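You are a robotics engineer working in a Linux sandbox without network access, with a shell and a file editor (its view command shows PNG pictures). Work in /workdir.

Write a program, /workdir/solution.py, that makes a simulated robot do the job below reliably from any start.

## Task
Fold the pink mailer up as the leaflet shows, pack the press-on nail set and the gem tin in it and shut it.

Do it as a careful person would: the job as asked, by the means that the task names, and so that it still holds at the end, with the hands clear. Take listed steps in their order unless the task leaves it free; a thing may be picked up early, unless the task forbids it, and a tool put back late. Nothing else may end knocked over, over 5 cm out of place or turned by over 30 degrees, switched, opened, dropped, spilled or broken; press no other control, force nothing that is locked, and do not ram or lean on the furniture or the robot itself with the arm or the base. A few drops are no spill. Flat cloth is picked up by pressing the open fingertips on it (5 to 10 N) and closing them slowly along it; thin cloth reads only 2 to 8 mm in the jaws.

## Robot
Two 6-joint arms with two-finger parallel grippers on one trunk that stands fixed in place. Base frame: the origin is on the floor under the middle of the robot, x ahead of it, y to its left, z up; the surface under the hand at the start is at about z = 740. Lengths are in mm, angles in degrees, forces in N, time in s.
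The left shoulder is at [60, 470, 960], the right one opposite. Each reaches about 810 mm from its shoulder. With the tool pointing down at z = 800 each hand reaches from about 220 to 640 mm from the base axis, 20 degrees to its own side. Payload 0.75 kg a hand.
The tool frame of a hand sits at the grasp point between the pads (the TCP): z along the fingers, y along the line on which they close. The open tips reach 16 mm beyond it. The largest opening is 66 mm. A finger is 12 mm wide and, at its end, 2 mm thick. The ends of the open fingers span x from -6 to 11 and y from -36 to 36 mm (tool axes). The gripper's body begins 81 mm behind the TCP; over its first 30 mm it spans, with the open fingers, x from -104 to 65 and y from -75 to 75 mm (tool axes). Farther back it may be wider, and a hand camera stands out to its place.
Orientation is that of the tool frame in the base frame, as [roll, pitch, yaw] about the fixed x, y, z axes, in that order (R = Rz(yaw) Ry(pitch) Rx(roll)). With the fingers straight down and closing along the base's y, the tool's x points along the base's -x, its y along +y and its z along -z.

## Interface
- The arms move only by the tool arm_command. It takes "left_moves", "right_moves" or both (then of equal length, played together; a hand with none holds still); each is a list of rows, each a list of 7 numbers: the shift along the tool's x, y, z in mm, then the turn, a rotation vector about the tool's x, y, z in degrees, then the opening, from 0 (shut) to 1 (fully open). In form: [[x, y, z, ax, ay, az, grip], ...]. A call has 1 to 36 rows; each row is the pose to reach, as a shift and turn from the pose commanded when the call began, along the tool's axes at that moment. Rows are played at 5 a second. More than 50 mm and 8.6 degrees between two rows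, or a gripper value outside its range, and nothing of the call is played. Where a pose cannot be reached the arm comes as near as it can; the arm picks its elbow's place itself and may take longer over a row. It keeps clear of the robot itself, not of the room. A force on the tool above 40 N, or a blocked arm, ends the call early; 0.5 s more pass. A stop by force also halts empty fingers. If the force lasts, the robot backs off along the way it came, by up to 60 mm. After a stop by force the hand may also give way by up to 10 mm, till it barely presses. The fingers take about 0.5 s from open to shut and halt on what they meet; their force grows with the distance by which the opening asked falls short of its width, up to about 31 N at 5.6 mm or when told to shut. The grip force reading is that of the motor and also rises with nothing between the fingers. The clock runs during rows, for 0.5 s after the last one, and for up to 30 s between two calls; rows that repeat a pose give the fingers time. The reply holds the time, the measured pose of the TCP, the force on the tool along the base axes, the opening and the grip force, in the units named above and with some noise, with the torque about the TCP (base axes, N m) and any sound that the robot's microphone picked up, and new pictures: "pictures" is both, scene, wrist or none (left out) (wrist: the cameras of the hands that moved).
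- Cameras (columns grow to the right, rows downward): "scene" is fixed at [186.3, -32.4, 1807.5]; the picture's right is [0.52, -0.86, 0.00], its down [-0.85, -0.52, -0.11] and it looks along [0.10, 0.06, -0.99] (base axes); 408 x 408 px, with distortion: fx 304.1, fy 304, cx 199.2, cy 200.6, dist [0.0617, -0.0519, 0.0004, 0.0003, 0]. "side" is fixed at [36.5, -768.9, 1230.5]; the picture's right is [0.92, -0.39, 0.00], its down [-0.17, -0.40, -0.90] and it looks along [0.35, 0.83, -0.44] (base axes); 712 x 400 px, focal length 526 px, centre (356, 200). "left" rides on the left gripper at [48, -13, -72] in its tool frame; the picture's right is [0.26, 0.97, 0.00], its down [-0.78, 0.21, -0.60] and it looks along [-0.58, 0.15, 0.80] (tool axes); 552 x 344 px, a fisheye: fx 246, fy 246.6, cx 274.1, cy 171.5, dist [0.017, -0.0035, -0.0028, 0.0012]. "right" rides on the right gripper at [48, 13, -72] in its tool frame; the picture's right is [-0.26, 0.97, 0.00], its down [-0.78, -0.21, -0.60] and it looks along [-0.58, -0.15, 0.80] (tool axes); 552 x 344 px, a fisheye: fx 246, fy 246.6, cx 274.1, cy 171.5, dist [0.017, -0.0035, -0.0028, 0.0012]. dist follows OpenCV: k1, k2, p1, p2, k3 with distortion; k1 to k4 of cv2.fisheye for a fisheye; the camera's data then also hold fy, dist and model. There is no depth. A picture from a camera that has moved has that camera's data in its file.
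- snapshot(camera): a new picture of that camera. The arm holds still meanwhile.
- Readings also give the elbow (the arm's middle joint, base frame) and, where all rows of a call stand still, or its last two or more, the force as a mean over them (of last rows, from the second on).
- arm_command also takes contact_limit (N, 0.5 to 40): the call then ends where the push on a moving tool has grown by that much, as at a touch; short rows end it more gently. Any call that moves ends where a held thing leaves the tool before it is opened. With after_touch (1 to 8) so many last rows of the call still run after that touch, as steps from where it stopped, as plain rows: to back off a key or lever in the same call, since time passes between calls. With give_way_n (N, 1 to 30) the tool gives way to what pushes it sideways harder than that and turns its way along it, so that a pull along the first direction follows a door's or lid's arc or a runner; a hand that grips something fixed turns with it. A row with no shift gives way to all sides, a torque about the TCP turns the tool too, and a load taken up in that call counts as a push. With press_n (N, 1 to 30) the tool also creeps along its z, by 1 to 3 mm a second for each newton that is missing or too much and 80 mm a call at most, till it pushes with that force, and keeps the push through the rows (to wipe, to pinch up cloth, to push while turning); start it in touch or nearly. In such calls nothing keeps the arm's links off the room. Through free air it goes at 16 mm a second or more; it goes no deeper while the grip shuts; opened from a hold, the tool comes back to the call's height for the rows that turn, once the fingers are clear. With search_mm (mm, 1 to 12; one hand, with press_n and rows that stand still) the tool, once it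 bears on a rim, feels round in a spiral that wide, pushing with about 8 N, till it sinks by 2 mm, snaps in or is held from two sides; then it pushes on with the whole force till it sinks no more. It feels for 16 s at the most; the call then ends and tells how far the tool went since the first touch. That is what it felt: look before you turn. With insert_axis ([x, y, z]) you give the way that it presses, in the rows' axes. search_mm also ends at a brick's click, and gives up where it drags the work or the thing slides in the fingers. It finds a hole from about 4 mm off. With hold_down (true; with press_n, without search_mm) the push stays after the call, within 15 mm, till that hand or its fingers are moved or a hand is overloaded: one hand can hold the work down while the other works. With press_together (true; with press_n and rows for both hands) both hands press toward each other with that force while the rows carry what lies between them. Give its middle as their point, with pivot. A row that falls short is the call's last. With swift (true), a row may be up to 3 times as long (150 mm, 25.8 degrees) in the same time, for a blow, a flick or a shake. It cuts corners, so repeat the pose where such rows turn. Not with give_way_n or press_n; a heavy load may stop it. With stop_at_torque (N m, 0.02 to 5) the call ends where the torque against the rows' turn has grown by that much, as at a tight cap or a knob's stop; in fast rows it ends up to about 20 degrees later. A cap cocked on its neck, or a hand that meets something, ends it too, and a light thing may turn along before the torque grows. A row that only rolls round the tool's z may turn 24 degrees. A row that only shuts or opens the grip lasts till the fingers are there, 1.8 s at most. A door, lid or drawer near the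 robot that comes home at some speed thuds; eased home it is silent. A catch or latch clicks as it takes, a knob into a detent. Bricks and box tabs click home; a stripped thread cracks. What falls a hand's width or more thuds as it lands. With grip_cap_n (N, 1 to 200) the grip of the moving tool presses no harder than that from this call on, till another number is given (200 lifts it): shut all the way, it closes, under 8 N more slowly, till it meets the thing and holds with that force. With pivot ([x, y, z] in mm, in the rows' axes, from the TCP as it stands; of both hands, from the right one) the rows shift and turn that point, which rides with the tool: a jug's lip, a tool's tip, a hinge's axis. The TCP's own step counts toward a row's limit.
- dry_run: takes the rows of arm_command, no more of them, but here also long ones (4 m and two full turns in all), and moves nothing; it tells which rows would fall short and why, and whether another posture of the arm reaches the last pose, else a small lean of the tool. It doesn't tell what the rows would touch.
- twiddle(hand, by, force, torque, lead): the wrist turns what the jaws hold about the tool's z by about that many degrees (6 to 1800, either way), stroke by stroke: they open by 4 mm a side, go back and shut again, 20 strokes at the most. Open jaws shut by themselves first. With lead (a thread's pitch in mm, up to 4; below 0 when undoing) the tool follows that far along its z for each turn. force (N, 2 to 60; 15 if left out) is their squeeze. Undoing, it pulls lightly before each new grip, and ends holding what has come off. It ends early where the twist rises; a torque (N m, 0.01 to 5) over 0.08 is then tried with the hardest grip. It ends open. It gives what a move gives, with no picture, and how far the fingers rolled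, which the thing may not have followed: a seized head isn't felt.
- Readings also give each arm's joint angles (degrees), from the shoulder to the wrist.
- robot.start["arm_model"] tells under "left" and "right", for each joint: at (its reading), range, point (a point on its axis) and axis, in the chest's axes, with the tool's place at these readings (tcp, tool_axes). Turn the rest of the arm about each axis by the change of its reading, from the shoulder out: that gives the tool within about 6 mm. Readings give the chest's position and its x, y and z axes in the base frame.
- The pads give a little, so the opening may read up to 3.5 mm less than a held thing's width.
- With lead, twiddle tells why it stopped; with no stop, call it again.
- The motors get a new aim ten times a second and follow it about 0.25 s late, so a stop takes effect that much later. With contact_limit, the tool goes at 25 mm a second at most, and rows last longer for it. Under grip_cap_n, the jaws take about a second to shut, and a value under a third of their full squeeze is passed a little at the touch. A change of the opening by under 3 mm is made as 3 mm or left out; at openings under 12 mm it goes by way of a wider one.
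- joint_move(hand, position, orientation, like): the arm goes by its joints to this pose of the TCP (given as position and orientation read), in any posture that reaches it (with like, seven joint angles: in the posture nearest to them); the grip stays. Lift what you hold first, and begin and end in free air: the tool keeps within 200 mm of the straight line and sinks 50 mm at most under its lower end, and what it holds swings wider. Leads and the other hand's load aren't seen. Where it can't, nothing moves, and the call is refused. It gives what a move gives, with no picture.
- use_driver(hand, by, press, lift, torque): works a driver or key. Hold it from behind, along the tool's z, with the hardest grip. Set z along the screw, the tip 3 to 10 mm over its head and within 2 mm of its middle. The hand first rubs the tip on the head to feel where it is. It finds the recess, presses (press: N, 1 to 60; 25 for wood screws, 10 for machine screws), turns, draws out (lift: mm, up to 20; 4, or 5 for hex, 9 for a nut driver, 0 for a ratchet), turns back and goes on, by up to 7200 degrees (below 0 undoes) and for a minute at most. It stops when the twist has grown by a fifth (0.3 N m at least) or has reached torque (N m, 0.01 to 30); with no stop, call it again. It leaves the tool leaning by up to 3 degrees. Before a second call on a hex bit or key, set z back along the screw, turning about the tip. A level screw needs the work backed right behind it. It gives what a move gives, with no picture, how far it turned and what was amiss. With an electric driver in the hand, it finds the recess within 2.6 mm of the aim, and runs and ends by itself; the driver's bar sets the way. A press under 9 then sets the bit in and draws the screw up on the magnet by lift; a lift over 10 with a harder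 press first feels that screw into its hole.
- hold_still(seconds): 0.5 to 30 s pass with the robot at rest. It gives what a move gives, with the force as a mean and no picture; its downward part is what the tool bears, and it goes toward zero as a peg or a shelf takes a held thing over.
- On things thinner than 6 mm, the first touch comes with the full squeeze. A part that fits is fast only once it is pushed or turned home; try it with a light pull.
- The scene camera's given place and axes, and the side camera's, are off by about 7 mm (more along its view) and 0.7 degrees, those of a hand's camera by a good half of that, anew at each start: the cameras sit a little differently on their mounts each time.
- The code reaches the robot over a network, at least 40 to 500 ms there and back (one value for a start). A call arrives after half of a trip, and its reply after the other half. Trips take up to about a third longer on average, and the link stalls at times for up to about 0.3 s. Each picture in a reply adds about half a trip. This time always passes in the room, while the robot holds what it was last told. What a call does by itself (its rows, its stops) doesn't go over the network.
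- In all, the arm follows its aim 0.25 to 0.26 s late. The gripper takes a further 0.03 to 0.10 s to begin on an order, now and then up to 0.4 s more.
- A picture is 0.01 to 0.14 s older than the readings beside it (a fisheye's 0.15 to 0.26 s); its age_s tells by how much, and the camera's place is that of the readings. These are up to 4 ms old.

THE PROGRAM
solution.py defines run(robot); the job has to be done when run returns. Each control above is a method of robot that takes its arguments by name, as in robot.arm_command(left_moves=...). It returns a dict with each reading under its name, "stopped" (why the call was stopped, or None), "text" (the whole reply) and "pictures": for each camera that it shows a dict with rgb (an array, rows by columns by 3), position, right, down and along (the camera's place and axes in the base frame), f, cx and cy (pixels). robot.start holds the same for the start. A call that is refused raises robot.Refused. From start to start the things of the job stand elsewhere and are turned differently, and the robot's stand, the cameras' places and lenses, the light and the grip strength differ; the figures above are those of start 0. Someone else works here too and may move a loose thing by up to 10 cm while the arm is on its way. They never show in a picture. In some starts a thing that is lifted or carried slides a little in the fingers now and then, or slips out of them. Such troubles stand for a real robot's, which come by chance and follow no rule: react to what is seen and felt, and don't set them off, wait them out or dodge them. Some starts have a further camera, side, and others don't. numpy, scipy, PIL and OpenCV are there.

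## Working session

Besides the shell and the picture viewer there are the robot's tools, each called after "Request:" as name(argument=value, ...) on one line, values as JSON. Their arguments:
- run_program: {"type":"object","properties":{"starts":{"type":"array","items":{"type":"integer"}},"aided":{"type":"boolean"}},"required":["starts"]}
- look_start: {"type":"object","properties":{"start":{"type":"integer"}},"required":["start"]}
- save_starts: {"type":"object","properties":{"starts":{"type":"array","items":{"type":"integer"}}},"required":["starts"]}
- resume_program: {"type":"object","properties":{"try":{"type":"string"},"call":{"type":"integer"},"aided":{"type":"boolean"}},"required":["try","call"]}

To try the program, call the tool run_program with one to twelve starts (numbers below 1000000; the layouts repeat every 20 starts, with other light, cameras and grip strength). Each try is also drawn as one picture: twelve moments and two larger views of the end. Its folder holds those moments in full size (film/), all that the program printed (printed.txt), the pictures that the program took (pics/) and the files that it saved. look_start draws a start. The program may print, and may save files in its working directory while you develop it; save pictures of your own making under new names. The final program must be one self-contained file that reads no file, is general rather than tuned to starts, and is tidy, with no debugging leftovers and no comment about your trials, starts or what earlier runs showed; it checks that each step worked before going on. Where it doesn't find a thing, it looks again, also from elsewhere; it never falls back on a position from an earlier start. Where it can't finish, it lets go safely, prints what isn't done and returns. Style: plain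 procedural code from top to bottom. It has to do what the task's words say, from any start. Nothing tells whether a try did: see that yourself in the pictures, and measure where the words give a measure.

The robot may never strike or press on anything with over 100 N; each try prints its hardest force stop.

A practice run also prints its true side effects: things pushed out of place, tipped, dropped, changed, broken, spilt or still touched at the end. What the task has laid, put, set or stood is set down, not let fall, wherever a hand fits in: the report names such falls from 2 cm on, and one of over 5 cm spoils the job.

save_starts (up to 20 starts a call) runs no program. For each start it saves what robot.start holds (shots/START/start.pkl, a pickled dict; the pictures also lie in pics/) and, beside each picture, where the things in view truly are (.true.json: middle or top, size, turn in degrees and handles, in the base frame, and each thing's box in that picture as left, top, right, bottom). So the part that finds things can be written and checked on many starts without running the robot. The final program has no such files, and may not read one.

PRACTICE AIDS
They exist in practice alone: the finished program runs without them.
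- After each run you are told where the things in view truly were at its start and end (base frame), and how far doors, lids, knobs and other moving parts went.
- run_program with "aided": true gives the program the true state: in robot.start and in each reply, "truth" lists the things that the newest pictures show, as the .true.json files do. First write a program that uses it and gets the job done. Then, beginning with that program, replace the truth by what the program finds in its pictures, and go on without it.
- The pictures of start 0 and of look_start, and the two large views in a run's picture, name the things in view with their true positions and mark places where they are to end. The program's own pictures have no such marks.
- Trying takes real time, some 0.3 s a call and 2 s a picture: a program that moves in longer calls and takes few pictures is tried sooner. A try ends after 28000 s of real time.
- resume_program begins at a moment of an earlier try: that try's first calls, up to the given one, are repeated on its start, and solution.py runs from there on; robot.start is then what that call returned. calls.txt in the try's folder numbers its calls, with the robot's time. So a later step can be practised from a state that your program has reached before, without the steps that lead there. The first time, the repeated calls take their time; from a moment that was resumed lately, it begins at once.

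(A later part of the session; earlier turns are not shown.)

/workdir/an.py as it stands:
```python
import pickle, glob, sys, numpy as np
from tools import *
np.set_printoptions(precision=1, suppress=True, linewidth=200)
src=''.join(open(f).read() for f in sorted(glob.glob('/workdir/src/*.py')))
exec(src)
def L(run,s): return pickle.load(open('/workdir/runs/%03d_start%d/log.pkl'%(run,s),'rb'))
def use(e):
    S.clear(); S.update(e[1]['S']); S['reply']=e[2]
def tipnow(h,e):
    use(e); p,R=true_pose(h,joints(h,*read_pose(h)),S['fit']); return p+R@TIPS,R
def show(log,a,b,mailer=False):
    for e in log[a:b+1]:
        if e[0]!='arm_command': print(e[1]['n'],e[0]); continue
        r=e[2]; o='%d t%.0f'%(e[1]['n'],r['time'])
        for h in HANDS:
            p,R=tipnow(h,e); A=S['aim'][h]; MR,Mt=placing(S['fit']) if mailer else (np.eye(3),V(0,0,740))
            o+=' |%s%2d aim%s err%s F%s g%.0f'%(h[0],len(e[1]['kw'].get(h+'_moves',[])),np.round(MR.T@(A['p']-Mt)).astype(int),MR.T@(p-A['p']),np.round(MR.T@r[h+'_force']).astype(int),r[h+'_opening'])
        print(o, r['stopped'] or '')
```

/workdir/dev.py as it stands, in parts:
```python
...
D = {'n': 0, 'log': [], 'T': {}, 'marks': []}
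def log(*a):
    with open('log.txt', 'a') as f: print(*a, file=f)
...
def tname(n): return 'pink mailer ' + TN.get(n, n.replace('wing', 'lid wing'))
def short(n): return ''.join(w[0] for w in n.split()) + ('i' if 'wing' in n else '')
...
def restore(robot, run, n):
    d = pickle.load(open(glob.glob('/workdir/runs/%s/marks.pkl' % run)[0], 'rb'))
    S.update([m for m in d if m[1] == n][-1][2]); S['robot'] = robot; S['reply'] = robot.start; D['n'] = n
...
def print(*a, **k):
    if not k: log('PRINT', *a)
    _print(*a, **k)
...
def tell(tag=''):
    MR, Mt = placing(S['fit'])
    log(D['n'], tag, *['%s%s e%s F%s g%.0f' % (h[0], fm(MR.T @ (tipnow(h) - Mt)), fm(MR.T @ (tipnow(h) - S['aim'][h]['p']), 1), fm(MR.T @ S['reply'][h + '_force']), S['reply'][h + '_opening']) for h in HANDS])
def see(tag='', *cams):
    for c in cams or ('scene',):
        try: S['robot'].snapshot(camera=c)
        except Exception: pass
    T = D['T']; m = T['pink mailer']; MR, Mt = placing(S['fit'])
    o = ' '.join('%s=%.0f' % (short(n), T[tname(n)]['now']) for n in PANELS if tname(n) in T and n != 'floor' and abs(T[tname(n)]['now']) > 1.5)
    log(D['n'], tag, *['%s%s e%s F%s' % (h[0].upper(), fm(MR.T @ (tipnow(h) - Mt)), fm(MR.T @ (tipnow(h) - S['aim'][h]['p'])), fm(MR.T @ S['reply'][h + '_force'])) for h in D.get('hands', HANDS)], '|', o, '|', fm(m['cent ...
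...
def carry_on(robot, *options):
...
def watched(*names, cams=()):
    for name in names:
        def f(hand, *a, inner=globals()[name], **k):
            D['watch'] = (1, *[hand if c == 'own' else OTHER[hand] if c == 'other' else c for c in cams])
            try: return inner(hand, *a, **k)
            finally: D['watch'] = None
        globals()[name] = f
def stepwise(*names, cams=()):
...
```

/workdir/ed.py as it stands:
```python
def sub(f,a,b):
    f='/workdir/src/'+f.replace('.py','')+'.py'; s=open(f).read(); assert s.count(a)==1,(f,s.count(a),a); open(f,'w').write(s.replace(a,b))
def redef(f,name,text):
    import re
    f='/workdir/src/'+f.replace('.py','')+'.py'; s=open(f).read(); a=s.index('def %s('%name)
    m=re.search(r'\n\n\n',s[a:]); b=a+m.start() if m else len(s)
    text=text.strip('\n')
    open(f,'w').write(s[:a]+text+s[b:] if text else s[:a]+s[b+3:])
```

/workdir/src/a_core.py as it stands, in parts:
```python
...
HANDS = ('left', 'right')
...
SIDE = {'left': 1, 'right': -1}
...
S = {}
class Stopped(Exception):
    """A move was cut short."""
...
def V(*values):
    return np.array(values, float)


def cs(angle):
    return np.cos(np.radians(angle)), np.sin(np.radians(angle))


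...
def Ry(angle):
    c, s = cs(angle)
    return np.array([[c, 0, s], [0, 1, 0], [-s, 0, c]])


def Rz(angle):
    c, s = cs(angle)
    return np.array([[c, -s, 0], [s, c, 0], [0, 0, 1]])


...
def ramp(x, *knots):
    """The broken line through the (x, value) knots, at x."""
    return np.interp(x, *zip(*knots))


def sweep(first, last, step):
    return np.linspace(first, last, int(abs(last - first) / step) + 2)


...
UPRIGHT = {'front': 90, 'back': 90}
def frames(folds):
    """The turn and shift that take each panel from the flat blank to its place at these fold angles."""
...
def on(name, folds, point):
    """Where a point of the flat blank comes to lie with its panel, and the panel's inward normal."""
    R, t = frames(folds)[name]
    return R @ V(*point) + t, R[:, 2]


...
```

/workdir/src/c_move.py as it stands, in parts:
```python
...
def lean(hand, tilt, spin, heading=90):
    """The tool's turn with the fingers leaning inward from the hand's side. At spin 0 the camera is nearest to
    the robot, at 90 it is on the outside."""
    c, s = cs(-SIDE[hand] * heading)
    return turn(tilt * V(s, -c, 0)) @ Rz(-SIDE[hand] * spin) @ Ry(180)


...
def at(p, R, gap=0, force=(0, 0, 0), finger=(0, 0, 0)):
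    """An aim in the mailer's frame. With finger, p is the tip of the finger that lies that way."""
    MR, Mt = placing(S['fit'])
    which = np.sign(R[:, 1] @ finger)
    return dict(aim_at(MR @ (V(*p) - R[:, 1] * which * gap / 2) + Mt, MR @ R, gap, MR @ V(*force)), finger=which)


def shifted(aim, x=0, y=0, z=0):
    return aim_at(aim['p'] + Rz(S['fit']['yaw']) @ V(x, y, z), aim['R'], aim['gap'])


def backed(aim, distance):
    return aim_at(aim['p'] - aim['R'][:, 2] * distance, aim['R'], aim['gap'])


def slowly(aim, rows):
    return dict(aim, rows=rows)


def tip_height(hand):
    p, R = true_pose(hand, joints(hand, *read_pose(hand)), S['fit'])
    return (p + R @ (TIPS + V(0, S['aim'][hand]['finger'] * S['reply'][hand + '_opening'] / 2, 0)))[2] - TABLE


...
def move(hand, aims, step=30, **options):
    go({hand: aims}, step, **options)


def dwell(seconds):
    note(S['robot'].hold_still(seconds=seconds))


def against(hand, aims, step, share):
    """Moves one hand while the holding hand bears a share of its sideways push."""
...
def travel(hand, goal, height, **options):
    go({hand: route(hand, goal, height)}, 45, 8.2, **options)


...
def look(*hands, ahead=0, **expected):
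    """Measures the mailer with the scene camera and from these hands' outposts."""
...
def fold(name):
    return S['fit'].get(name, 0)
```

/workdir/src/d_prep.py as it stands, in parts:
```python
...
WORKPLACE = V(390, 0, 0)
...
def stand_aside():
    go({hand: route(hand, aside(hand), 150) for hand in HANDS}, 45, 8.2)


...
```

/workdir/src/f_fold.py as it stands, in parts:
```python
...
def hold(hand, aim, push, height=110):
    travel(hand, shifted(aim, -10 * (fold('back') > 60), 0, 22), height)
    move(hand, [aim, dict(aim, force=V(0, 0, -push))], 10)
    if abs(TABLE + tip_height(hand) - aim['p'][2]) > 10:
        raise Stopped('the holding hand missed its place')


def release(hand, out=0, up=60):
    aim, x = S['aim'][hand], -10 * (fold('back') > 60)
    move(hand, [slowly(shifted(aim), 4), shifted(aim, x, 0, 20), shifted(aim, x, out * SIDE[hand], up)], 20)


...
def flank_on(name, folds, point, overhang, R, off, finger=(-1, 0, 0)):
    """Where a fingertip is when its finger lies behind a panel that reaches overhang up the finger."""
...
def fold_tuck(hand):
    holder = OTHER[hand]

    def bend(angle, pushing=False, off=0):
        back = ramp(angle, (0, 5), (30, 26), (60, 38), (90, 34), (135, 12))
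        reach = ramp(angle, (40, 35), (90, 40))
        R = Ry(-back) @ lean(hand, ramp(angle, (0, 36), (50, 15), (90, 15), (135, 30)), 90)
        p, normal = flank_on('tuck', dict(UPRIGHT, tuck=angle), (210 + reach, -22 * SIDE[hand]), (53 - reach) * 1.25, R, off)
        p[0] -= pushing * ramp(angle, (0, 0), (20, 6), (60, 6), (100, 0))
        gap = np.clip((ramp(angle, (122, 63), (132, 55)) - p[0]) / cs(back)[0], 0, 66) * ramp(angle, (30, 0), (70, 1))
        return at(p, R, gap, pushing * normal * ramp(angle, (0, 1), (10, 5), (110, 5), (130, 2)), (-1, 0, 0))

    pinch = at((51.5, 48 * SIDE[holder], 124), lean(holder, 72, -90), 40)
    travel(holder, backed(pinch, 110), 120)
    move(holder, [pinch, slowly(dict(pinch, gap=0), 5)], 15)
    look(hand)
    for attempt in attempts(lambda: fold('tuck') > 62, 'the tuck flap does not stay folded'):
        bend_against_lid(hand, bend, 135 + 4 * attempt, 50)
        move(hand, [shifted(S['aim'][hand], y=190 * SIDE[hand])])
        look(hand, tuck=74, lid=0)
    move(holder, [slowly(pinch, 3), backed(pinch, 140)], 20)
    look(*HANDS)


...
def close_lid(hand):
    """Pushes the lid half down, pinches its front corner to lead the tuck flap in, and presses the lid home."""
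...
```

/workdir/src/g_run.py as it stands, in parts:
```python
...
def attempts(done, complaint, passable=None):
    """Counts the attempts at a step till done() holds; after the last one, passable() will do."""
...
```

Request:
resume_program(try="085_start2", call=490, aided=true)

```text
start 2: the program ran to its end; ended at 1492 s after 78 calls; force stops 0; side effects: none; picture: runs/089_start2/film.png
truly, at the start (base frame, mm): pink mailer middle [307.0, -19.0, 741.0], turned -78.0 degrees; press-on nail set middle [297.0, -291.0, 748.0], turned 38.0 degrees; pink mailer inside top [311.0, -18.0, 743.0], turned -78.0 degrees; gem tin middle [262.0, 343.0, 748.0], turned -75.0 degrees; pink mailer right wall top middle [337.0, -167.0, 741.0], turned to -0.0 degrees (shut 90.0, open 0.0); pink mailer right inner wall middle [344.0, -198.0, 741.0], turned to -0.0 degrees (shut 90.0, open 0.0); pink mailer right outer wall middle [331.0, -134.0, 741.0], turned to -0.0 degrees (shut 90.0, open 0.0); pink mailer right back ear middle [406.0, -108.0, 741.0], turned to 0.0 degrees (shut 90.0, open 0.0); pink mailer right lid wing middle [484.0, -83.0, 741.0], turned to 0.0 degrees (shut 90.0, open 0.0); pink mailer right front ear middle [250.0, -140.0, 741.0], turned to -0.0 degrees (shut 90.0, open 0.0); pink mailer left back ear middle [363.0, 102.0, 741.0], turned to 0.0 degrees (shut 90.0, open 0.0); pink mailer left wall top middle [276.0, 129.0, 741.0], turned to -0.0 degrees (shut 90.0, open 0.0); pink mailer left outer wall middle [283.0, 97.0, 741.0], turned to -0.0 degrees (shut 90.0, open 0.0); pink mailer left inner wall middle [270.0, 160.0, 741.0], turned to -0.0 degrees (shut 90.0, open 0.0); pink mailer back wall middle [386.0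, -2.0, 741.0], turned to -0.0 degrees (shut 90.0, open 0.0); pink mailer left lid wing middle [444.0, 110.0, 741.0], turned to 0.0 degrees (shut 90.0, open 0.0)
truly, at the end (base frame, mm): pink mailer middle [397.0, 1.0, 741.0], turned -93.0 degrees; gem tin middle [399.0, 36.0, 752.0], turned -153.0 degrees; pink mailer left wall top middle [402.0, 86.0, 800.0], turned to 94.2 degrees (shut 90.0, open 0.0); pink mailer right wall top middle [392.0, -84.0, 800.0], turned to 94.0 degrees (shut 90.0, open 0.0); pink mailer left outer wall middle [402.0, 89.0, 771.0], turned to 89.6 degrees (shut 90.0, open 0.0); pink mailer right outer wall middle [391.0, -88.0, 771.0], turned to 89.6 degrees (shut 90.0, open 0.0); pink mailer left inner wall middle [401.0, 82.0, 771.0], turned to 85.1 degrees (shut 90.0, open 0.0); pink mailer left lid wing middle [402.0, 77.0, 777.0], turned to 90.5 degrees (shut 90.0, open 0.0); pink mailer right inner wall middle [392.0, -81.0, 771.0], turned to 85.3 degrees (shut 90.0, open 0.0); pink mailer right lid wing middle [393.0, -76.0, 777.0], turned to 90.5 degrees (shut 90.0, open 0.0); pink mailer lid middle [397.0, 1.0, 799.0], turned to 90.8 degrees (shut 90.0, open 0.0); pink mailer tuck flap middle [348.0, 3.0, 771.0], turned to 88.7 degrees (shut 90.0, open 0.0); pink mailer back wall middle [447.0, -2.0, 771.0], turned to 91.1 degrees (shut 90.0, open 0.0); pink mailer front wall middle [345.0, 4.0, 771.0], turned to 89.3 degrees (shut 90.0, open 0.0); mailer leaflet middle [765.0, 149.0, 873.0], turned -99.0 degrees; purple towel middle [568.0, 564.0, 763.0], its own corners [[490.0, 628.0, 743.0], [562.0, 511.0, 742.0], [679.0, 507.0, 743.0], [534.0, 646.0, 751.0]], 25% lying open
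truly, parts that move: pink mailer right wall top turns from 90 (shut) to 0 (open) degrees: -0 at the start, -0 to 94 on the way, 94 at the end; pink mailer right inner wall turns from 90 (shut) to 0 (open) degrees: -0 at the start, -0 to 85.3 on the way, 85.3 at the end; pink mailer right outer wall turns from 90 (shut) to 0 (open) degrees: -0 at the start, -0 to 89.6 on the way, 89.6 at the end; pink mailer right back ear turns from 90 (shut) to 0 (open) degrees: 0 at the start, 0 to 0 on the way, 0 at the end; pink mailer right lid wing turns from 90 (shut) to 0 (open) degrees: 0 at the start, 0 to 90.5 on the way, 90.5 at the end; pink mailer right front ear turns from 90 (shut) to 0 (open) degrees: -0 at the start, -0 to 90 on the way, 90 at the end; pink mailer left back ear turns from 90 (shut) to 0 (open) degrees: 0 at the start, 0 to 0 on the way, 0 at the end; pink mailer left wall top turns from 90 (shut) to 0 (open) degrees: -0 at the start, -0 to 94.3 on the way, 94.2 at the end
```

```bash
cd /workdir && cut -c1-170 runs/089*/log.txt
```

```text
495 see sr (401 1 -0)e(0.3 -0.6 -0.3) lwt=90/94 liw=90/85 rwt=90/94 riw=90/85 d0.01
496 before t=1289 f=89.5 b=89.9 l=0.7 t=79.7 lwi=90.6 rwi=90.5 low=90.4 liw=85.2 row=89.6 riw=85.3
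504 pressed t=1309 f=89.1 b=90.7 l=91.4 t=88.2 lwi=90.6 rwi=90.5 low=89.8 liw=85.0 row=89.6 riw=85.3
506 hand off t=1311 f=89.2 b=90.7 l=72.8 t=101.8 lwi=90.6 rwi=90.5 low=90.0 liw=85.0 row=89.6 riw=85.3
508 wait t=1314 f=89.2 b=90.7 l=72.8 t=101.8 lwi=90.6 rwi=90.5 low=90.0 liw=85.0 row=89.6 riw=85.3
510 wait t=1320 f=89.2 b=90.7 l=72.7 t=101.8 lwi=90.6 rwi=90.5 low=90.0 liw=85.0 row=89.6 riw=85.3
512 wait t=1330 f=89.2 b=90.7 l=72.6 t=101.8 lwi=90.6 rwi=90.5 low=89.9 liw=85.0 row=89.6 riw=85.3
514 unloaded t=1332 f=89.2 b=90.7 l=72.6 t=101.8 lwi=90.6 rwi=90.5 low=89.6 liw=85.0 row=89.6 riw=85.3
516 up t=1333 f=89.2 b=90.7 l=72.6 t=101.8 lwi=90.6 rwi=90.5 low=89.6 liw=85.0 row=89.6 riw=85.3
518 away t=1335 f=89.2 b=90.7 l=72.6 t=101.8 lwi=90.6 rwi=90.5 low=89.6 liw=85.0 row=89.6 riw=85.3
520 wait t=1338 f=89.2 b=90.7 l=72.6 t=101.8 lwi=90.6 rwi=90.5 low=89.6 liw=85.0 row=89.6 riw=85.3
522 wait t=1343 f=89.2 b=90.7 l=72.6 t=101.8 lwi=90.6 rwi=90.5 low=89.6 liw=85.0 row=89.6 riw=85.3
524 wait t=1354 f=89.2 b=90.7 l=72.6 t=101.8 lwi=90.6 rwi=90.5 low=89.6 liw=85.0 row=89.6 riw=85.3
526 wait t=1384 f=89.2 b=90.7 l=72.6 t=101.8 lwi=90.6 rwi=90.5 low=89.6 liw=85.0 row=89.6 riw=85.3
530 see slr (397 -1 -3)e(0.7 -1.7 -0.4) l=73/73 t=94/102 lwt=90/94 liw=90/85 rwt=90/94 riw=90/85 d0.01
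535 see sr (396 -2 -4)e(0.5 -2.7 -0.8) t=90/102 lwt=90/94 liw=90/85 rwt=90/94 riw=90/85 d0.01
536 before t=1400 f=89.2 b=90.5 l=72.6 t=101.8 lwi=90.6 rwi=90.5 low=90.4 liw=85.0 row=89.6 riw=85.3
542 pressed t=1411 f=89.3 b=91.2 l=91.5 t=88.1 lwi=90.5 rwi=90.5 low=90.4 liw=85.0 row=89.6 riw=85.3
544 hand off t=1414 f=89.3 b=91.2 l=91.4 t=88.1 lwi=90.5 rwi=90.5 low=90.4 liw=85.0 row=89.6 riw=85.3
546 wait t=1417 f=89.3 b=91.2 l=91.4 t=88.2 lwi=90.5 rwi=90.5 low=90.4 liw=85.0 row=89.6 riw=85.3
548 wait t=1422 f=89.3 b=91.2 l=91.2 t=88.4 lwi=90.5 rwi=90.5 low=90.4 liw=85.0 row=89.6 riw=85.3
550 wait t=1433 f=89.3 b=91.1 l=90.9 t=88.7 lwi=90.5 rwi=90.5 low=90.4 liw=85.0 row=89.6 riw=85.3
552 unloaded t=1434 f=89.3 b=91.1 l=90.8 t=88.7 lwi=90.5 rwi=90.5 low=89.6 liw=85.1 row=89.6 riw=85.3
554 up t=1436 f=89.3 b=91.1 l=90.8 t=88.7 lwi=90.5 rwi=90.5 low=89.6 liw=85.1 row=89.6 riw=85.3
556 away t=1437 f=89.3 b=91.1 l=90.8 t=88.7 lwi=90.5 rwi=90.5 low=89.6 liw=85.1 row=89.6 riw=85.3
558 wait t=1440 f=89.3 b=91.1 l=90.8 t=88.7 lwi=90.5 rwi=90.5 low=89.6 liw=85.1 row=89.6 riw=85.3
560 wait t=1446 f=89.3 b=91.1 l=90.8 t=88.7 lwi=90.5 rwi=90.5 low=89.6 liw=85.1 row=89.6 riw=85.3
562 wait t=1456 f=89.3 b=91.1 l=90.8 t=88.7 lwi=90.5 rwi=90.5 low=89.6 liw=85.1 row=89.6 riw=85.3
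564 wait t=1487 f=89.3 b=91.1 l=90.8 t=88.7 lwi=90.5 rwi=90.5 low=89.6 liw=85.1 row=89.6 riw=85.3
568 see slr (397 0 -4)e(-0.3 -1.0 -0.8) l=86/91 t=85/89 lwt=90/94 liw=90/85 rwt=90/94 riw=90/85 d0.01
```

```bash
cd /workdir && cat > x3.py <<'EOF'
def fine(tag):
    S['robot'].snapshot(camera='scene')
    T=D['T']; log(D['n'], tag, 't=%.0f'%S['reply']['time'], *['%s=%.1f'%(short(n),T[tname(n)]['now']) for n in ('front','back','lid','tuck','left wing','right wing') if tname(n) in T], T['pink mailer']['centre'], T['pink mailer']['yaw']+90)
def main(robot):
    restore(robot,'085_start2',490); S.setdefault('place',WORKPLACE)
    hand,holder='right','left'
    g=globals(); rd=g['dwell']
    def last(s):
        fine('pressed'); tell()
        aim=S['aim'][hand]
        for fx in (-3,-6):
            move(hand,[slowly(dict(aim,force=aim['force']+Rz(fold('yaw'))@V(fx,0,0)),3)]); fine('fx%d'%fx); tell()
        move(hand,[slowly(dict(aim,force=Rz(fold('yaw'))@V(-3,0,-4)),3)]); fine('less'); tell()
    g['dwell']=last
    for rep in range(2):
        hold(holder, at((-15, 84 * SIDE[holder], 62), lean(holder, 50, 0)), 15, 90)
        look(hand); fine('before')
        close_lid(hand); fine('hand off')
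        for s in (5,10,30,30): rd(s); fine('wait')
        release(holder,60); fine('away')
        for s in (10,): rd(s); fine('wait')
        look(*HANDS, lid=90, tuck=89)
        if fold('lid')>83: break
EOF
./mk x3.py
```

```text
(no output)
```

Request:
resume_program(try="085_start2", call=490, aided=true)

```text
start 2: the program ran to its end; ended at 1529 s after 72 calls; force stops 0; side effects: none; picture: runs/090_start2/film.png
truly, at the start (base frame, mm): pink mailer middle [307.0, -19.0, 741.0], turned -78.0 degrees; press-on nail set middle [297.0, -291.0, 748.0], turned 38.0 degrees; pink mailer inside top [311.0, -18.0, 743.0], turned -78.0 degrees; gem tin middle [262.0, 343.0, 748.0], turned -75.0 degrees; pink mailer right wall top middle [337.0, -167.0, 741.0], turned to -0.0 degrees (shut 90.0, open 0.0); pink mailer right inner wall middle [344.0, -198.0, 741.0], turned to -0.0 degrees (shut 90.0, open 0.0); pink mailer right outer wall middle [331.0, -134.0, 741.0], turned to -0.0 degrees (shut 90.0, open 0.0); pink mailer right back ear middle [406.0, -108.0, 741.0], turned to 0.0 degrees (shut 90.0, open 0.0); pink mailer right lid wing middle [484.0, -83.0, 741.0], turned to 0.0 degrees (shut 90.0, open 0.0); pink mailer right front ear middle [250.0, -140.0, 741.0], turned to -0.0 degrees (shut 90.0, open 0.0); pink mailer left back ear middle [363.0, 102.0, 741.0], turned to 0.0 degrees (shut 90.0, open 0.0); pink mailer left wall top middle [276.0, 129.0, 741.0], turned to -0.0 degrees (shut 90.0, open 0.0); pink mailer left outer wall middle [283.0, 97.0, 741.0], turned to -0.0 degrees (shut 90.0, open 0.0); pink mailer left inner wall middle [270.0, 160.0, 741.0], turned to -0.0 degrees (shut 90.0, open 0.0); pink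 mailer back wall middle [386.0, -2.0, 741.0], turned to -0.0 degrees (shut 90.0, open 0.0); pink mailer left lid wing middle [444.0, 110.0, 741.0], turned to 0.0 degrees (shut 90.0, open 0.0)
truly, at the end (base frame, mm): pink mailer middle [398.0, 1.0, 741.0], turned -93.0 degrees; gem tin middle [400.0, 36.0, 752.0], turned -152.0 degrees; pink mailer left wall top middle [402.0, 86.0, 800.0], turned to 94.1 degrees (shut 90.0, open 0.0); pink mailer right wall top middle [393.0, -84.0, 800.0], turned to 94.0 degrees (shut 90.0, open 0.0); pink mailer left outer wall middle [402.0, 89.0, 771.0], turned to 89.6 degrees (shut 90.0, open 0.0); pink mailer left lid wing middle [402.0, 77.0, 779.0], turned to 90.5 degrees (shut 90.0, open 0.0); pink mailer right outer wall middle [393.0, -88.0, 771.0], turned to 89.6 degrees (shut 90.0, open 0.0); pink mailer left inner wall middle [402.0, 82.0, 771.0], turned to 85.1 degrees (shut 90.0, open 0.0); pink mailer right lid wing middle [394.0, -76.0, 779.0], turned to 90.5 degrees (shut 90.0, open 0.0); pink mailer right inner wall middle [393.0, -81.0, 771.0], turned to 85.3 degrees (shut 90.0, open 0.0); pink mailer lid middle [398.0, 1.0, 801.0], turned to 88.7 degrees (shut 90.0, open 0.0); pink mailer tuck flap middle [349.0, 3.0, 775.0], turned to 90.9 degrees (shut 90.0, open 0.0); pink mailer front wall middle [346.0, 3.0, 771.0], turned to 89.2 degrees (shut 90.0, open 0.0); pink mailer back wall middle [449.0, -2.0, 771.0], turned to 91.1 degrees (shut 90.0, open 0.0); mailer leaflet middle [765.0, 149.0, 873.0], turned -99.0 degrees; purple towel middle [568.0, 564.0, 763.0], its own corners [[490.0, 628.0, 743.0], [562.0, 511.0, 742.0], [679.0, 507.0, 743.0], [534.0, 646.0, 751.0]], 25% lying open
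truly, parts that move: pink mailer right wall top turns from 90 (shut) to 0 (open) degrees: -0 at the start, -0 to 94 on the way, 94 at the end; pink mailer right inner wall turns from 90 (shut) to 0 (open) degrees: -0 at the start, -0 to 85.3 on the way, 85.3 at the end; pink mailer right outer wall turns from 90 (shut) to 0 (open) degrees: -0 at the start, -0 to 89.6 on the way, 89.6 at the end; pink mailer right back ear turns from 90 (shut) to 0 (open) degrees: 0 at the start, 0 to 0 on the way, 0 at the end; pink mailer right lid wing turns from 90 (shut) to 0 (open) degrees: 0 at the start, 0 to 90.5 on the way, 90.5 at the end; pink mailer right front ear turns from 90 (shut) to 0 (open) degrees: -0 at the start, -0 to 90 on the way, 89.9 at the end; pink mailer left back ear turns from 90 (shut) to 0 (open) degrees: 0 at the start, 0 to 0 on the way, 0 at the end; pink mailer left wall top turns from 90 (shut) to 0 (open) degrees: -0 at the start, -0 to 94.2 on the way, 94.1 at the end
```

```bash
cd /workdir && cut -c1-170 runs/090*/log.txt
```

```text
495 see sr (401 1 -0)e(0.3 -0.6 -0.4) lwt=90/94 liw=90/85 rwt=90/94 riw=90/85 d0.01
496 before t=1289 f=89.5 b=89.9 l=0.7 t=79.7 lwi=90.6 rwi=90.5 [401.0, 2.0, 741.0] 0.0
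503 pressed t=1305 f=89.1 b=90.6 l=91.4 t=88.2 lwi=90.6 rwi=90.5 [397.0, 1.0, 741.0] -3.0
503  l(-13 83 61) e(1.8 -1.5 -0.6) F(-2 0 16) g0 r(-44 -4 46) e(1.5 -3.9 -4.0) F(-0 -2 12) g66
505 fx-3 t=1306 f=89.1 b=90.6 l=91.4 t=88.2 lwi=90.6 rwi=90.5 [397.0, 1.0, 741.0] -3.0
505  l(-13 83 61) e(1.8 -1.5 -0.6) F(-2 -0 16) g0 r(-44 -4 46) e(1.6 -3.9 -4.1) F(1 -1 15) g66
507 fx-6 t=1308 f=89.1 b=90.6 l=91.4 t=88.2 lwi=90.6 rwi=90.5 [397.0, 1.0, 741.0] -3.0
507  l(-13 83 61) e(1.8 -1.5 -0.6) F(-3 0 16) g0 r(-44 -4 46) e(1.5 -4.1 -4.1) F(6 -2 13) g66
509 less t=1309 f=89.1 b=90.6 l=91.4 t=88.2 lwi=90.6 rwi=90.5 [397.0, 1.0, 741.0] -3.0
509  l(-13 83 62) e(1.7 -1.6 -0.5) F(-2 0 15) g0 r(-45 -4 46) e(1.3 -3.9 -4.0) F(2 -4 6) g66
511 hand off t=1312 f=89.2 b=90.6 l=72.3 t=102.0 lwi=90.6 rwi=90.5 [397.0, 1.0, 741.0] -3.0
513 wait t=1318 f=89.2 b=90.6 l=72.2 t=102.0 lwi=90.6 rwi=90.5 [397.0, 1.0, 741.0] -3.0
515 wait t=1328 f=89.2 b=90.6 l=72.1 t=102.0 lwi=90.6 rwi=90.5 [397.0, 1.0, 741.0] -3.0
517 wait t=1359 f=89.2 b=90.6 l=71.7 t=102.1 lwi=90.6 rwi=90.5 [397.0, 1.0, 741.0] -3.0
519 wait t=1390 f=89.2 b=90.6 l=71.3 t=102.3 lwi=90.5 rwi=90.5 [397.0, 1.0, 741.0] -3.0
521 away t=1392 f=89.2 b=90.6 l=71.2 t=102.3 lwi=90.5 rwi=90.5 [397.0, 1.0, 741.0] -3.0
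523 wait t=1403 f=89.2 b=90.6 l=71.2 t=102.3 lwi=90.5 rwi=90.5 [397.0, 1.0, 741.0] -3.0
527 see slr (398 -0 -3)e(0.8 -1.5 0.1) l=72/71 t=112/102 lwt=90/94 liw=90/85 rwt=90/94 riw=90/85 d0.01
532 see sr (398 -2 -3)e(0.6 -2.6 -0.3) t=112/102 lwt=90/94 liw=90/85 rwt=90/94 riw=90/85 d0.02
533 before t=1418 f=89.2 b=90.4 l=71.2 t=102.3 lwi=90.5 rwi=90.5 [397.0, 1.0, 741.0] -3.0
538 pressed t=1426 f=89.2 b=91.2 l=91.5 t=88.1 lwi=90.5 rwi=90.5 [397.0, 1.0, 741.0] -3.0
538  l(-13 85 61) e(2.2 -0.4 -0.7) F(-3 2 17) g0 r(-44 -4 46) e(1.5 -3.6 -4.4) F(-0 -3 11) g66
540 fx-3 t=1428 f=89.2 b=91.2 l=91.5 t=88.1 lwi=90.5 rwi=90.5 [397.0, 1.0, 741.0] -3.0
540  l(-13 85 61) e(2.2 -0.4 -0.7) F(-3 2 16) g0 r(-44 -4 46) e(1.5 -3.7 -4.4) F(4 2 12) g66
542 fx-6 t=1429 f=89.1 b=91.3 l=91.4 t=88.2 lwi=90.5 rwi=90.5 [397.0, 1.0, 741.0] -3.0
542  l(-13 85 61) e(2.2 -0.4 -0.7) F(-2 2 17) g0 r(-44 -4 46) e(1.4 -4.0 -4.4) F(5 -3 13) g66
544 less t=1430 f=89.1 b=91.3 l=91.4 t=88.2 lwi=90.5 rwi=90.5 [397.0, 1.0, 741.0] -3.0
544  l(-13 85 61) e(2.2 -0.4 -0.7) F(-3 3 17) g0 r(-45 -4 46) e(1.3 -3.7 -4.4) F(2 -5 6) g66
546 hand off t=1433 f=89.1 b=91.3 l=91.3 t=88.3 lwi=90.5 rwi=90.5 [397.0, 1.0, 741.0] -3.0
548 wait t=1439 f=89.2 b=91.2 l=91.1 t=88.5 lwi=90.5 rwi=90.5 [397.0, 1.0, 741.0] -3.0
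550 wait t=1449 f=89.2 b=91.2 l=90.7 t=88.9 lwi=90.5 rwi=90.5 [398.0, 1.0, 741.0] -3.0
552 wait t=1480 f=89.2 b=91.2 l=89.7 t=89.9 lwi=90.5 rwi=90.5 [398.0, 1.0, 741.0] -3.0
554 wait t=1511 f=89.2 b=91.1 l=88.7 t=90.8 lwi=90.5 rwi=90.5 [398.0, 1.0, 741.0] -3.0
556 away t=1514 f=89.2 b=91.1 l=88.7 t=90.9 lwi=90.5 rwi=90.5 [398.0, 1.0, 741.0] -3.0
558 wait t=1524 f=89.2 b=91.1 l=88.7 t=90.9 lwi=90.5 rwi=90.5 [398.0, 1.0, 741.0] -3.0
562 see slr (398 0 -3)e(-0.1 -0.7 -0.5) l=86/89 t=100/91 lwt=90/94 liw=90/85 rwt=90/94 riw=90/85 d0.00
```

```bash
cd /workdir && python3 - <<'EOF'
from an import *
l=L(90,2)
seen={}
for e in l:
    for t in e[2].get('truth') or []:
        if 'nail' in t['name'] or t['name'] in('pink mailer','pink mailer inside','pink mailer tuck flap','pink mailer lid','pink mailer front wall'):
            k=(t['name'],str(t.get('centre')),t.get('now'))
            if k not in seen and e[1]['n'] in (0,492,493,494,495,496,503,511,533,538,546): seen[k]=1; print(e[1]['n'],{a:b for a,b in t.items() if a not in('box',)})
EOF
ls runs/090_start2/pics | tail -30
```

```text
0 {'name': 'pink mailer', 'centre': [401.0, 2.0, 741.0], 'size': [176.0, 103.0, 3.0], 'yaw': -90.0, 'tilt': 0, 'foot_top_z': [740.0, 743.0]}
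0 {'name': 'press-on nail set', 'centre': [406.0, -35.0, 751.0], 'size': [88.0, 54.0, 17.0], 'yaw': 180.0, 'tilt': 0, 'foot_top_z': [743.0, 760.0]}
0 {'name': 'pink mailer inside', 'top': [405.0, 2.0, 743.0], 'size': [132.0, 76.0], 'yaw': -90.0}
0 {'name': 'pink mailer tuck flap', 'centre': [426.0, 2.0, 904.0], 'handles': [[408.0, 2.0, 907.0]], 'moves': 'turns', 'axis': [0.0, -1.0, 0.0], 'pivot': [452.0, 2.0, 900.0], 'now': 79.7, 'shut_open': [90.0, 0.0]}
0 {'name': 'pink mailer lid', 'centre': [452.0, 2.0, 850.0], 'moves': 'turns', 'axis': [0.0, -1.0, 0.0], 'pivot': [453.0, 2.0, 800.0], 'now': 0.7, 'shut_open': [90.0, 0.0]}
492 {'name': 'pink mailer front wall', 'centre': [349.0, 2.0, 771.0], 'moves': 'turns', 'axis': [0.0, 1.0, 0.0], 'pivot': [350.0, 2.0, 741.0], 'now': 89.5, 'shut_open': [90.0, 0.0]}
503 {'name': 'pink mailer', 'centre': [397.0, 1.0, 741.0], 'size': [176.0, 103.0, 3.0], 'yaw': -93.0, 'tilt': 0, 'foot_top_z': [740.0, 743.0]}
503 {'name': 'press-on nail set', 'centre': [400.0, -37.0, 751.0], 'size': [88.0, 54.0, 17.0], 'yaw': 177.0, 'tilt': 0, 'foot_top_z': [743.0, 760.0]}
503 {'name': 'pink mailer front wall', 'centre': [345.0, 3.0, 771.0], 'moves': 'turns', 'axis': [0.05, 1.0, 0.0], 'pivot': [346.0, 3.0, 741.0], 'now': 89.1, 'shut_open': [90.0, 0.0]}
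503 {'name': 'pink mailer tuck flap', 'centre': [348.0, 3.0, 770.0], 'handles': [[349.0, 3.0, 752.0]], 'moves': 'turns', 'axis': [-0.05, -1.0, 0.0], 'pivot': [348.0, 3.0, 796.0], 'now': 88.2, 'shut_open': [90.0, 0.0]}
503 {'name': 'pink mailer lid', 'centre': [397.0, 1.0, 798.0], 'moves': 'turns', 'axis': [-0.05, -1.0, 0.0], 'pivot': [447.0, -1.0, 800.0], 'now': 91.4, 'shut_open': [90.0, 0.0]}
511 {'name': 'pink mailer tuck flap', 'centre': [350.0, 3.0, 804.0], 'handles': [[349.0, 3.0, 786.0]], 'moves': 'turns', 'axis': [-0.05, -1.0, 0.0], 'pivot': [353.0, 3.0, 830.0], 'now': 102.0, 'shut_open': [90.0, 0.0]}
511 {'name': 'pink mailer lid', 'centre': [400.0, 1.0, 815.0], 'moves': 'turns', 'axis': [-0.05, -1.0, 0.0], 'pivot': [448.0, -1.0, 800.0], 'now': 72.3, 'shut_open': [90.0, 0.0]}
511 {'name': 'pink mailer front wall', 'centre': [345.0, 3.0, 771.0], 'moves': 'turns', 'axis': [0.05, 1.0, 0.0], 'pivot': [346.0, 3.0, 741.0], 'now': 89.2, 'shut_open': [90.0, 0.0]}
533 {'name': 'pink mailer lid', 'centre': [401.0, 1.0, 816.0], 'moves': 'turns', 'axis': [-0.05, -1.0, 0.0], 'pivot': [449.0, -2.0, 800.0], 'now': 71.2, 'shut_open': [90.0, 0.0]}
533 {'name': 'pink mailer tuck flap', 'centre': [351.0, 3.0, 806.0], 'handles': [[349.0, 3.0, 788.0]], 'moves': 'turns', 'axis': [-0.05, -1.0, 0.0], 'pivot': [354.0, 3.0, 832.0], 'now': 102.3, 'shut_open': [90.0, 0.0]}
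533 {'name': 'pink mailer front wall', 'centre': [346.0, 4.0, 771.0], 'moves': 'turns', 'axis': [0.05, 1.0, 0.0], 'pivot': [346.0, 4.0, 741.0], 'now': 89.2, 'shut_open': [90.0, 0.0]}
538 {'name': 'pink mailer tuck flap', 'centre': [349.0, 3.0, 770.0], 'handles': [[349.0, 3.0, 752.0]], 'moves': 'turns', 'axis': [-0.05, -1.0, 0.0], 'pivot': [348.0, 3.0, 796.0], 'now': 88.1, 'shut_open': [90.0, 0.0]}
538 {'name': 'pink mailer lid', 'centre': [398.0, 1.0, 798.0], 'moves': 'turns', 'axis': [-0.05, -1.0, 0.0], 'pivot': [448.0, -2.0, 800.0], 'now': 91.5, 'shut_open': [90.0, 0.0]}
546 {'name': 'pink mailer lid', 'centre': [398.0, 1.0, 798.0], 'moves': 'turns', 'axis': [-0.05, -1.0, 0.0], 'pivot': [448.0, -2.0, 800.0], 'now': 91.3, 'shut_open': [90.0, 0.0]}
546 {'name': 'pink mailer tuck flap', 'centre': [349.0, 3.0, 770.0], 'handles': [[349.0, 3.0, 752.0]], 'moves': 'turns', 'axis': [-0.05, -1.0, 0.0], 'pivot': [348.0, 3.0, 796.0], 'now': 88.3, 'shut_open': [90.0, 0.0]}
546 {'name': 'pink mailer front wall', 'centre': [346.0, 4.0, 771.0], 'moves': 'turns', 'axis': [0.05, 1.0, 0.0], 'pivot': [346.0, 4.0, 741.0], 'now': 89.1, 'shut_open': [90.0, 0.0]}
590_scene.json
590_scene.png
595_scene.json
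595_scene.png
597_scene.json
597_scene.png
599_scene.json
599_scene.png
601_scene.json
601_scene.png
603_scene.json
603_scene.png
605_scene.json
605_scene.png
607_scene.json
607_scene.png
609_scene.json
609_scene.png
611_scene.json
611_scene.png
613_scene.json
613_scene.png
615_scene.json
615_scene.png
617_scene.json
617_scene.png
618_left.json
618_left.png
619_right.json
619_right.png
```

```bash
cd /workdir && cat > x3.py <<'EOF'
def fine(tag):
    S['robot'].snapshot(camera='scene')
    T=D['T']; log(D['n'], tag, 't=%.0f'%S['reply']['time'], *['%s=%.1f'%(short(n),T[tname(n)]['now']) for n in ('front','back','lid','tuck','left wing','right wing','left outer wall') if tname(n) in T], T['pink mailer']['centre'], T['pink mailer']['yaw']+90)
def main(robot):
    restore(robot,'085_start2',490); S.setdefault('place',WORKPLACE)
    hand,holder='right','left'
    g=globals(); rd=g['dwell']
    def press(lid, push=0, back=20, gap=66, reach=177):
        p, normal = on('lid', dict(UPRIGHT, lid=lid), (reach, 0, -0.5))
        return at(p, Ry(-back) @ lean(hand, 12, 90), gap, normal * push, (1, 0, 0))
    def last(s):
        fine('pressed'); tell()
        move(hand,[slowly(press(91,22),4)]); fine('22'); tell()
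        for lid in (84,76):
            move(hand,[slowly(press(lid),4)]); fine('lift%d'%lid)
            move(hand,[press(88,3),slowly(press(91,12),4)],7); fine('again'); tell()
        keep=S['aim'][holder]
        move(holder,[slowly(shifted(keep),4),shifted(keep,0,6,10)]); fine('holder off')
        S['robot'].snapshot(camera='right'); S['robot'].snapshot(camera='left')
    g['dwell']=last
    hold(holder, at((-15, 84 * SIDE[holder], 62), lean(holder, 50, 0)), 15, 90)
    look(hand); fine('before')
    close_lid(hand); fine('hand off')
    for s in (5,30): rd(s); fine('wait')
EOF
./mk x3.py
```

```text
(no output)
```

Request:
resume_program(try="085_start2", call=490, aided=true)

```text
start 2: the program ran to its end; ended at 1355 s after 33 calls; force stops 0; side effects: none; picture: runs/091_start2/film.png
truly, at the start (base frame, mm): pink mailer middle [307.0, -19.0, 741.0], turned -78.0 degrees; press-on nail set middle [297.0, -291.0, 748.0], turned 38.0 degrees; pink mailer inside top [311.0, -18.0, 743.0], turned -78.0 degrees; gem tin middle [262.0, 343.0, 748.0], turned -75.0 degrees; pink mailer right wall top middle [337.0, -167.0, 741.0], turned to -0.0 degrees (shut 90.0, open 0.0); pink mailer right inner wall middle [344.0, -198.0, 741.0], turned to -0.0 degrees (shut 90.0, open 0.0); pink mailer right outer wall middle [331.0, -134.0, 741.0], turned to -0.0 degrees (shut 90.0, open 0.0); pink mailer right back ear middle [406.0, -108.0, 741.0], turned to 0.0 degrees (shut 90.0, open 0.0); pink mailer right lid wing middle [484.0, -83.0, 741.0], turned to 0.0 degrees (shut 90.0, open 0.0); pink mailer right front ear middle [250.0, -140.0, 741.0], turned to -0.0 degrees (shut 90.0, open 0.0); pink mailer left back ear middle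 [363.0, 102.0, 741.0], turned to 0.0 degrees (shut 90.0, open 0.0); pink mailer left wall top middle [276.0, 129.0, 741.0], turned to -0.0 degrees (shut 90.0, open 0.0); pink mailer left outer wall middle [283.0, 97.0, 741.0], turned to -0.0 degrees (shut 90.0, open 0.0); pink mailer left inner wall middle [270.0, 160.0, 741.0], turned to -0.0 degrees (shut 90.0, open 0.0); pink mailer back wall middle [386.0, -2.0, 741.0], turned to -0.0 degrees (shut 90.0, open 0.0); pink mailer left lid wing middle [444.0, 110.0, 741.0], turned to 0.0 degrees (shut 90.0, open 0.0)
truly, at the end (base frame, mm): pink mailer middle [397.0, 1.0, 741.0], turned -93.0 degrees; press-on nail set middle [400.0, -37.0, 751.0], turned 177.0 degrees; gem tin middle [399.0, 36.0, 752.0], turned -152.0 degrees; pink mailer left wall top middle [401.0, 86.0, 800.0], turned to 94.3 degrees (shut 90.0, open 0.0); pink mailer left outer wall middle [402.0, 89.0, 771.0], turned to 89.6 degrees (shut 90.0, open 0.0); pink mailer left lid wing middle [402.0, 78.0, 777.0], turned to 90.6 degrees (shut 90.0, open 0.0); pink mailer left inner wall middle [401.0, 82.0, 771.0], turned to 85.0 degrees (shut 90.0, open 0.0); pink mailer right wall top middle [393.0, -84.0, 800.0], turned to 94.0 degrees (shut 90.0, open 0.0); pink mailer right front ear middle [363.0, -82.0, 770.0], turned to 90.0 degrees (shut 90.0, open 0.0); pink mailer right lid wing middle [394.0, -76.0, 777.0], turned to 90.5 degrees (shut 90.0, open 0.0); pink mailer lid middle [397.0, 1.0, 798.0], turned to 91.5 degrees (shut 90.0, open 0.0); pink mailer right inner wall middle [393.0, -80.0, 771.0], turned to 85.3 degrees (shut 90.0, open 0.0); pink mailer right outer wall middle [393.0, -87.0, 771.0], turned to 89.6 degrees (shut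 90.0, open 0.0); pink mailer front wall middle [345.0, 4.0, 771.0], turned to 89.3 degrees (shut 90.0, open 0.0); pink mailer tuck flap middle [348.0, 4.0, 770.0], turned to 88.1 degrees (shut 90.0, open 0.0); pink mailer back wall middle [448.0, -2.0, 771.0], turned to 91.2 degrees (shut 90.0, open 0.0)
truly, parts that move: pink mailer right wall top turns from 90 (shut) to 0 (open) degrees: -0 at the start, -0 to 94 on the way, 94 at the end; pink mailer right inner wall turns from 90 (shut) to 0 (open) degrees: -0 at the start, -0 to 85.3 on the way, 85.3 at the end; pink mailer right outer wall turns from 90 (shut) to 0 (open) degrees: -0 at the start, -0 to 89.6 on the way, 89.6 at the end; pink mailer right back ear turns from 90 (shut) to 0 (open) degrees: 0 at the start, 0 to 0 on the way, 0 at the end; pink mailer right lid wing turns from 90 (shut) to 0 (open) degrees: 0 at the start, 0 to 90.5 on the way, 90.5 at the end; pink mailer right front ear turns from 90 (shut) to 0 (open) degrees: -0 at the start, -0 to 90 on the way, 90 at the end; pink mailer left back ear turns from 90 (shut) to 0 (open) degrees: 0 at the start, 0 to 0 on the way, 0 at the end; pink mailer left wall top turns from 90 (shut) to 0 (open) degrees: -0 at the start, -0 to 94.3 on the way, 94.3 at the end
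```

```bash
cd /workdir && cut -c1-170 runs/091*/log.txt; ls runs/091_start2/pics | tail -14
```

```text
495 see sr (401 1 -0)e(0.3 -0.7 -0.3) lwt=90/94 liw=90/85 rwt=90/94 riw=90/85 d0.01
496 before t=1288 f=89.5 b=89.9 l=0.7 t=79.7 lwi=90.6 rwi=90.5 low=90.4 [401.0, 2.0, 741.0] 0.0
503 pressed t=1305 f=89.1 b=90.7 l=91.4 t=88.2 lwi=90.6 rwi=90.5 low=89.9 [397.0, 1.0, 741.0] -3.0
503  l(-13 83 61) e(2.0 -1.7 -0.8) F(-3 0 16) g0 r(-44 -4 46) e(2.3 -4.1 -4.1) F(1 -0 12) g66
505 22 t=1307 f=89.1 b=90.7 l=91.4 t=88.2 lwi=90.6 rwi=90.5 low=89.9 [397.0, 1.0, 741.0] -3.0
505  l(-13 83 61) e(2.1 -1.6 -0.8) F(-2 -1 16) g0 r(-44 -4 46) e(2.3 -4.2 -4.1) F(5 8 22) g66
507 lift84 t=1308 f=89.2 b=90.7 l=87.1 t=92.4 lwi=90.6 rwi=90.5 low=90.0 [397.0, 1.0, 741.0] -3.0
509 again t=1310 f=89.2 b=90.7 l=91.5 t=88.1 lwi=90.6 rwi=90.5 low=89.9 [397.0, 1.0, 741.0] -3.0
509  l(-13 83 61) e(2.1 -1.7 -0.8) F(-2 1 14) g0 r(-46 -4 46) e(-0.2 -3.7 -3.8) F(3 3 12) g66
511 lift76 t=1312 f=89.2 b=90.7 l=91.3 t=88.3 lwi=90.6 rwi=90.5 low=90.0 [397.0, 1.0, 741.0] -3.0
513 again t=1313 f=89.3 b=90.7 l=91.5 t=88.1 lwi=90.6 rwi=90.5 low=89.9 [397.0, 1.0, 741.0] -3.0
513  l(-13 83 61) e(2.1 -1.6 -0.8) F(-2 -1 14) g0 r(-47 -4 46) e(-1.4 -4.0 -4.0) F(-2 -4 14) g66
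515 holder off t=1315 f=89.3 b=90.7 l=91.5 t=88.1 lwi=90.6 rwi=90.5 low=89.6 [397.0, 1.0, 741.0] -3.0
519 hand off t=1318 f=89.3 b=91.2 l=91.5 t=88.1 lwi=90.6 rwi=90.5 low=89.6 [397.0, 1.0, 741.0] -3.0
521 wait t=1324 f=89.3 b=91.2 l=91.5 t=88.1 lwi=90.6 rwi=90.5 low=89.6 [397.0, 1.0, 741.0] -3.0
523 wait t=1354 f=89.3 b=91.2 l=91.5 t=88.1 lwi=90.6 rwi=90.5 low=89.6 [397.0, 1.0, 741.0] -3.0
570_scene.json
570_scene.png
572_scene.json
572_scene.png
573_right.json
573_right.png
574_left.json
574_left.png
576_scene.json
576_scene.png
578_scene.json
578_scene.png
580_scene.json
580_scene.png
```

```bash
cd /workdir && grep -h "## fold_tuck" runs/085_start{2,1,7,13,4,5}/log.txt && python3 - <<'EOF'
from ed import *
redef('f_fold','close_lid','''
def lower_lid(hand):
    """Bends the lid's crease with the shut fingers, so that the lid stays half down."""
    def push(lid, force=0, off=0):
        R = Ry(8) @ lean(hand, 25, 90)
        p, normal = flank_on('lid', dict(UPRIGHT, lid=lid), (188, 0), 22, R, off)
        return at(p, R, 0, normal * force)

    start = push(fold('lid'), off=8)
    travel(hand, backed(start, 45), 190)
    move(hand, [start], 15)
    against(hand, [push(lid, 1) for lid in sweep(fold('lid'), 78, 6)], 8, 0.9)
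    dwell(3)
    move(hand, [push(65), push(50), push(35), backed(push(35), 40)], 15)


def close_lid(hand):
    """Pinches the lid's front corner to lead the tuck flap in, and presses the lid home."""
    def press(lid, push=0, back=20, gap=66):
        """The far fingertip on the lid."""
        p, normal = on('lid', dict(UPRIGHT, lid=lid), (177, 0, -0.5))
        return at(p, Ry(-back) @ lean(hand, ramp(back, (-20, 25), (5, 12)), 90), gap, normal * push, (1, 0, 0))

    def pinch(lid, tuck):
        """The near fingertip on the tuck flap, as far from the crease as the far one."""
        aim = press(lid, 1, lid + tuck / 2 - 90, min(66, 66 * cs(tuck / 2)[0] + 2.5))
        normal = Rz(fold('yaw')) @ frames(dict(UPRIGHT, lid=lid, tuck=tuck))['tuck'][0][:, 2]
        return dict(aim, force=aim['force'] + normal * ramp(tuck, (70, 0), (115, 3)))

    lid, tuck = fold('lid'), np.clip(fold('tuck'), 55, 85)
    tucked = lid > 62 and fold('tuck') > 84
    first = np.clip(lid, 46, 54)
    start = press(lid - 8) if tucked else pinch(first - 10, tuck - 12)
    travel(hand, backed(start, 45), 150)
    move(hand, [start], 15)
    if not tucked:
        move(hand, [*[pinch(first, angle) for angle in sweep(tuck - 12, 116, 11)],
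                    *[pinch(angle, 116) for angle in sweep(first, 69, 6)],
                    slowly(press(70, 2.5, 24, 43), 3), slowly(press(71, 3, 15), 3)], 8)
    move(hand, [press(75, 3), press(80, 3)], 7)
    if tip_height(hand) > 86:
        raise Stopped('the tuck flap is caught on the front wall')
    move(hand, [press(85, 3), press(90, 3), slowly(press(91, 12), 4)], 7)
    dwell(3)
    release(hand, 60)
''')
sub('f_fold','''lean(holder, 50, 0)), 15, 90)
    look(hand)
''','''lean(holder, 50, 0)), 19, 90)
    look(hand)
    for _ in attempts(lambda: fold('lid') > 33, 'the lid does not bend'):
        lower_lid(hand)
        look(hand, lid=44)
''')
sub('f_fold',"attempts(lambda: fold('tuck') > 62,","attempts(lambda: fold('tuck') > 48,")
sub('f_fold',"135 + 4 * attempt, 50)","112 + 8 * attempt, 50)")
sub('f_fold',"look(hand, tuck=74, lid=0)","look(hand, tuck=62, lid=0)")
EOF
grep -n "def bend_against_lid" -A10 src/f_fold.py | head -14
```

```text
430 ## fold_tuck right t=1115
424 ## fold_tuck right t=1155
436 ## fold_tuck right t=1083
433 ## fold_tuck right t=1086
428 ## fold_tuck right t=1138
416 ## fold_tuck right t=1118
376:def bend_against_lid(hand, bend, top, away):
377-    """Folds a flap of the lid to top, closing the fingers on it and the lid, and lets it spring back."""
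378-    start = bend(0, off=8)
379-    travel(hand, backed(start, away), 120)
380-    move(hand, [start], 15)
381-    against(hand, [bend(angle, True) for angle in [*sweep(0, top, 11), top]], 10, 0.95)
382-    dwell(6)
383-    last = bend(0.5 * top, off=12)
384-    against(hand, [bend(angle) for angle in sweep(top - 18, 0.53 * top, 18)] + [last, backed(last, away + 10)], 20, 0.95)
385-
386-
```

```bash
cd /workdir && cat > x2.py <<'EOF'
def main(robot):
    stepwise('close_lid')
    watched('lower_lid','bend_against_lid')
    r=globals()['restore']
    def rr(*a): r(*a); S.setdefault('place',WORKPLACE)
    globals()['restore']=rr
    carry_on(robot,('085_start2',430),('085_start1',424),('085_start7',436),('085_start13',433))
    D['hands']=()
    see('end'); hold('left', at((-15, 85, 62), lean('left', 50, 0)), 15, 90); dwell(30); release('left',60); stand_aside(); see('crept'); log(D['T']['pink mailer lid']['now'])
EOF
./mk x2.py; python3 -c "import solution"
```

```text
(no output)
```

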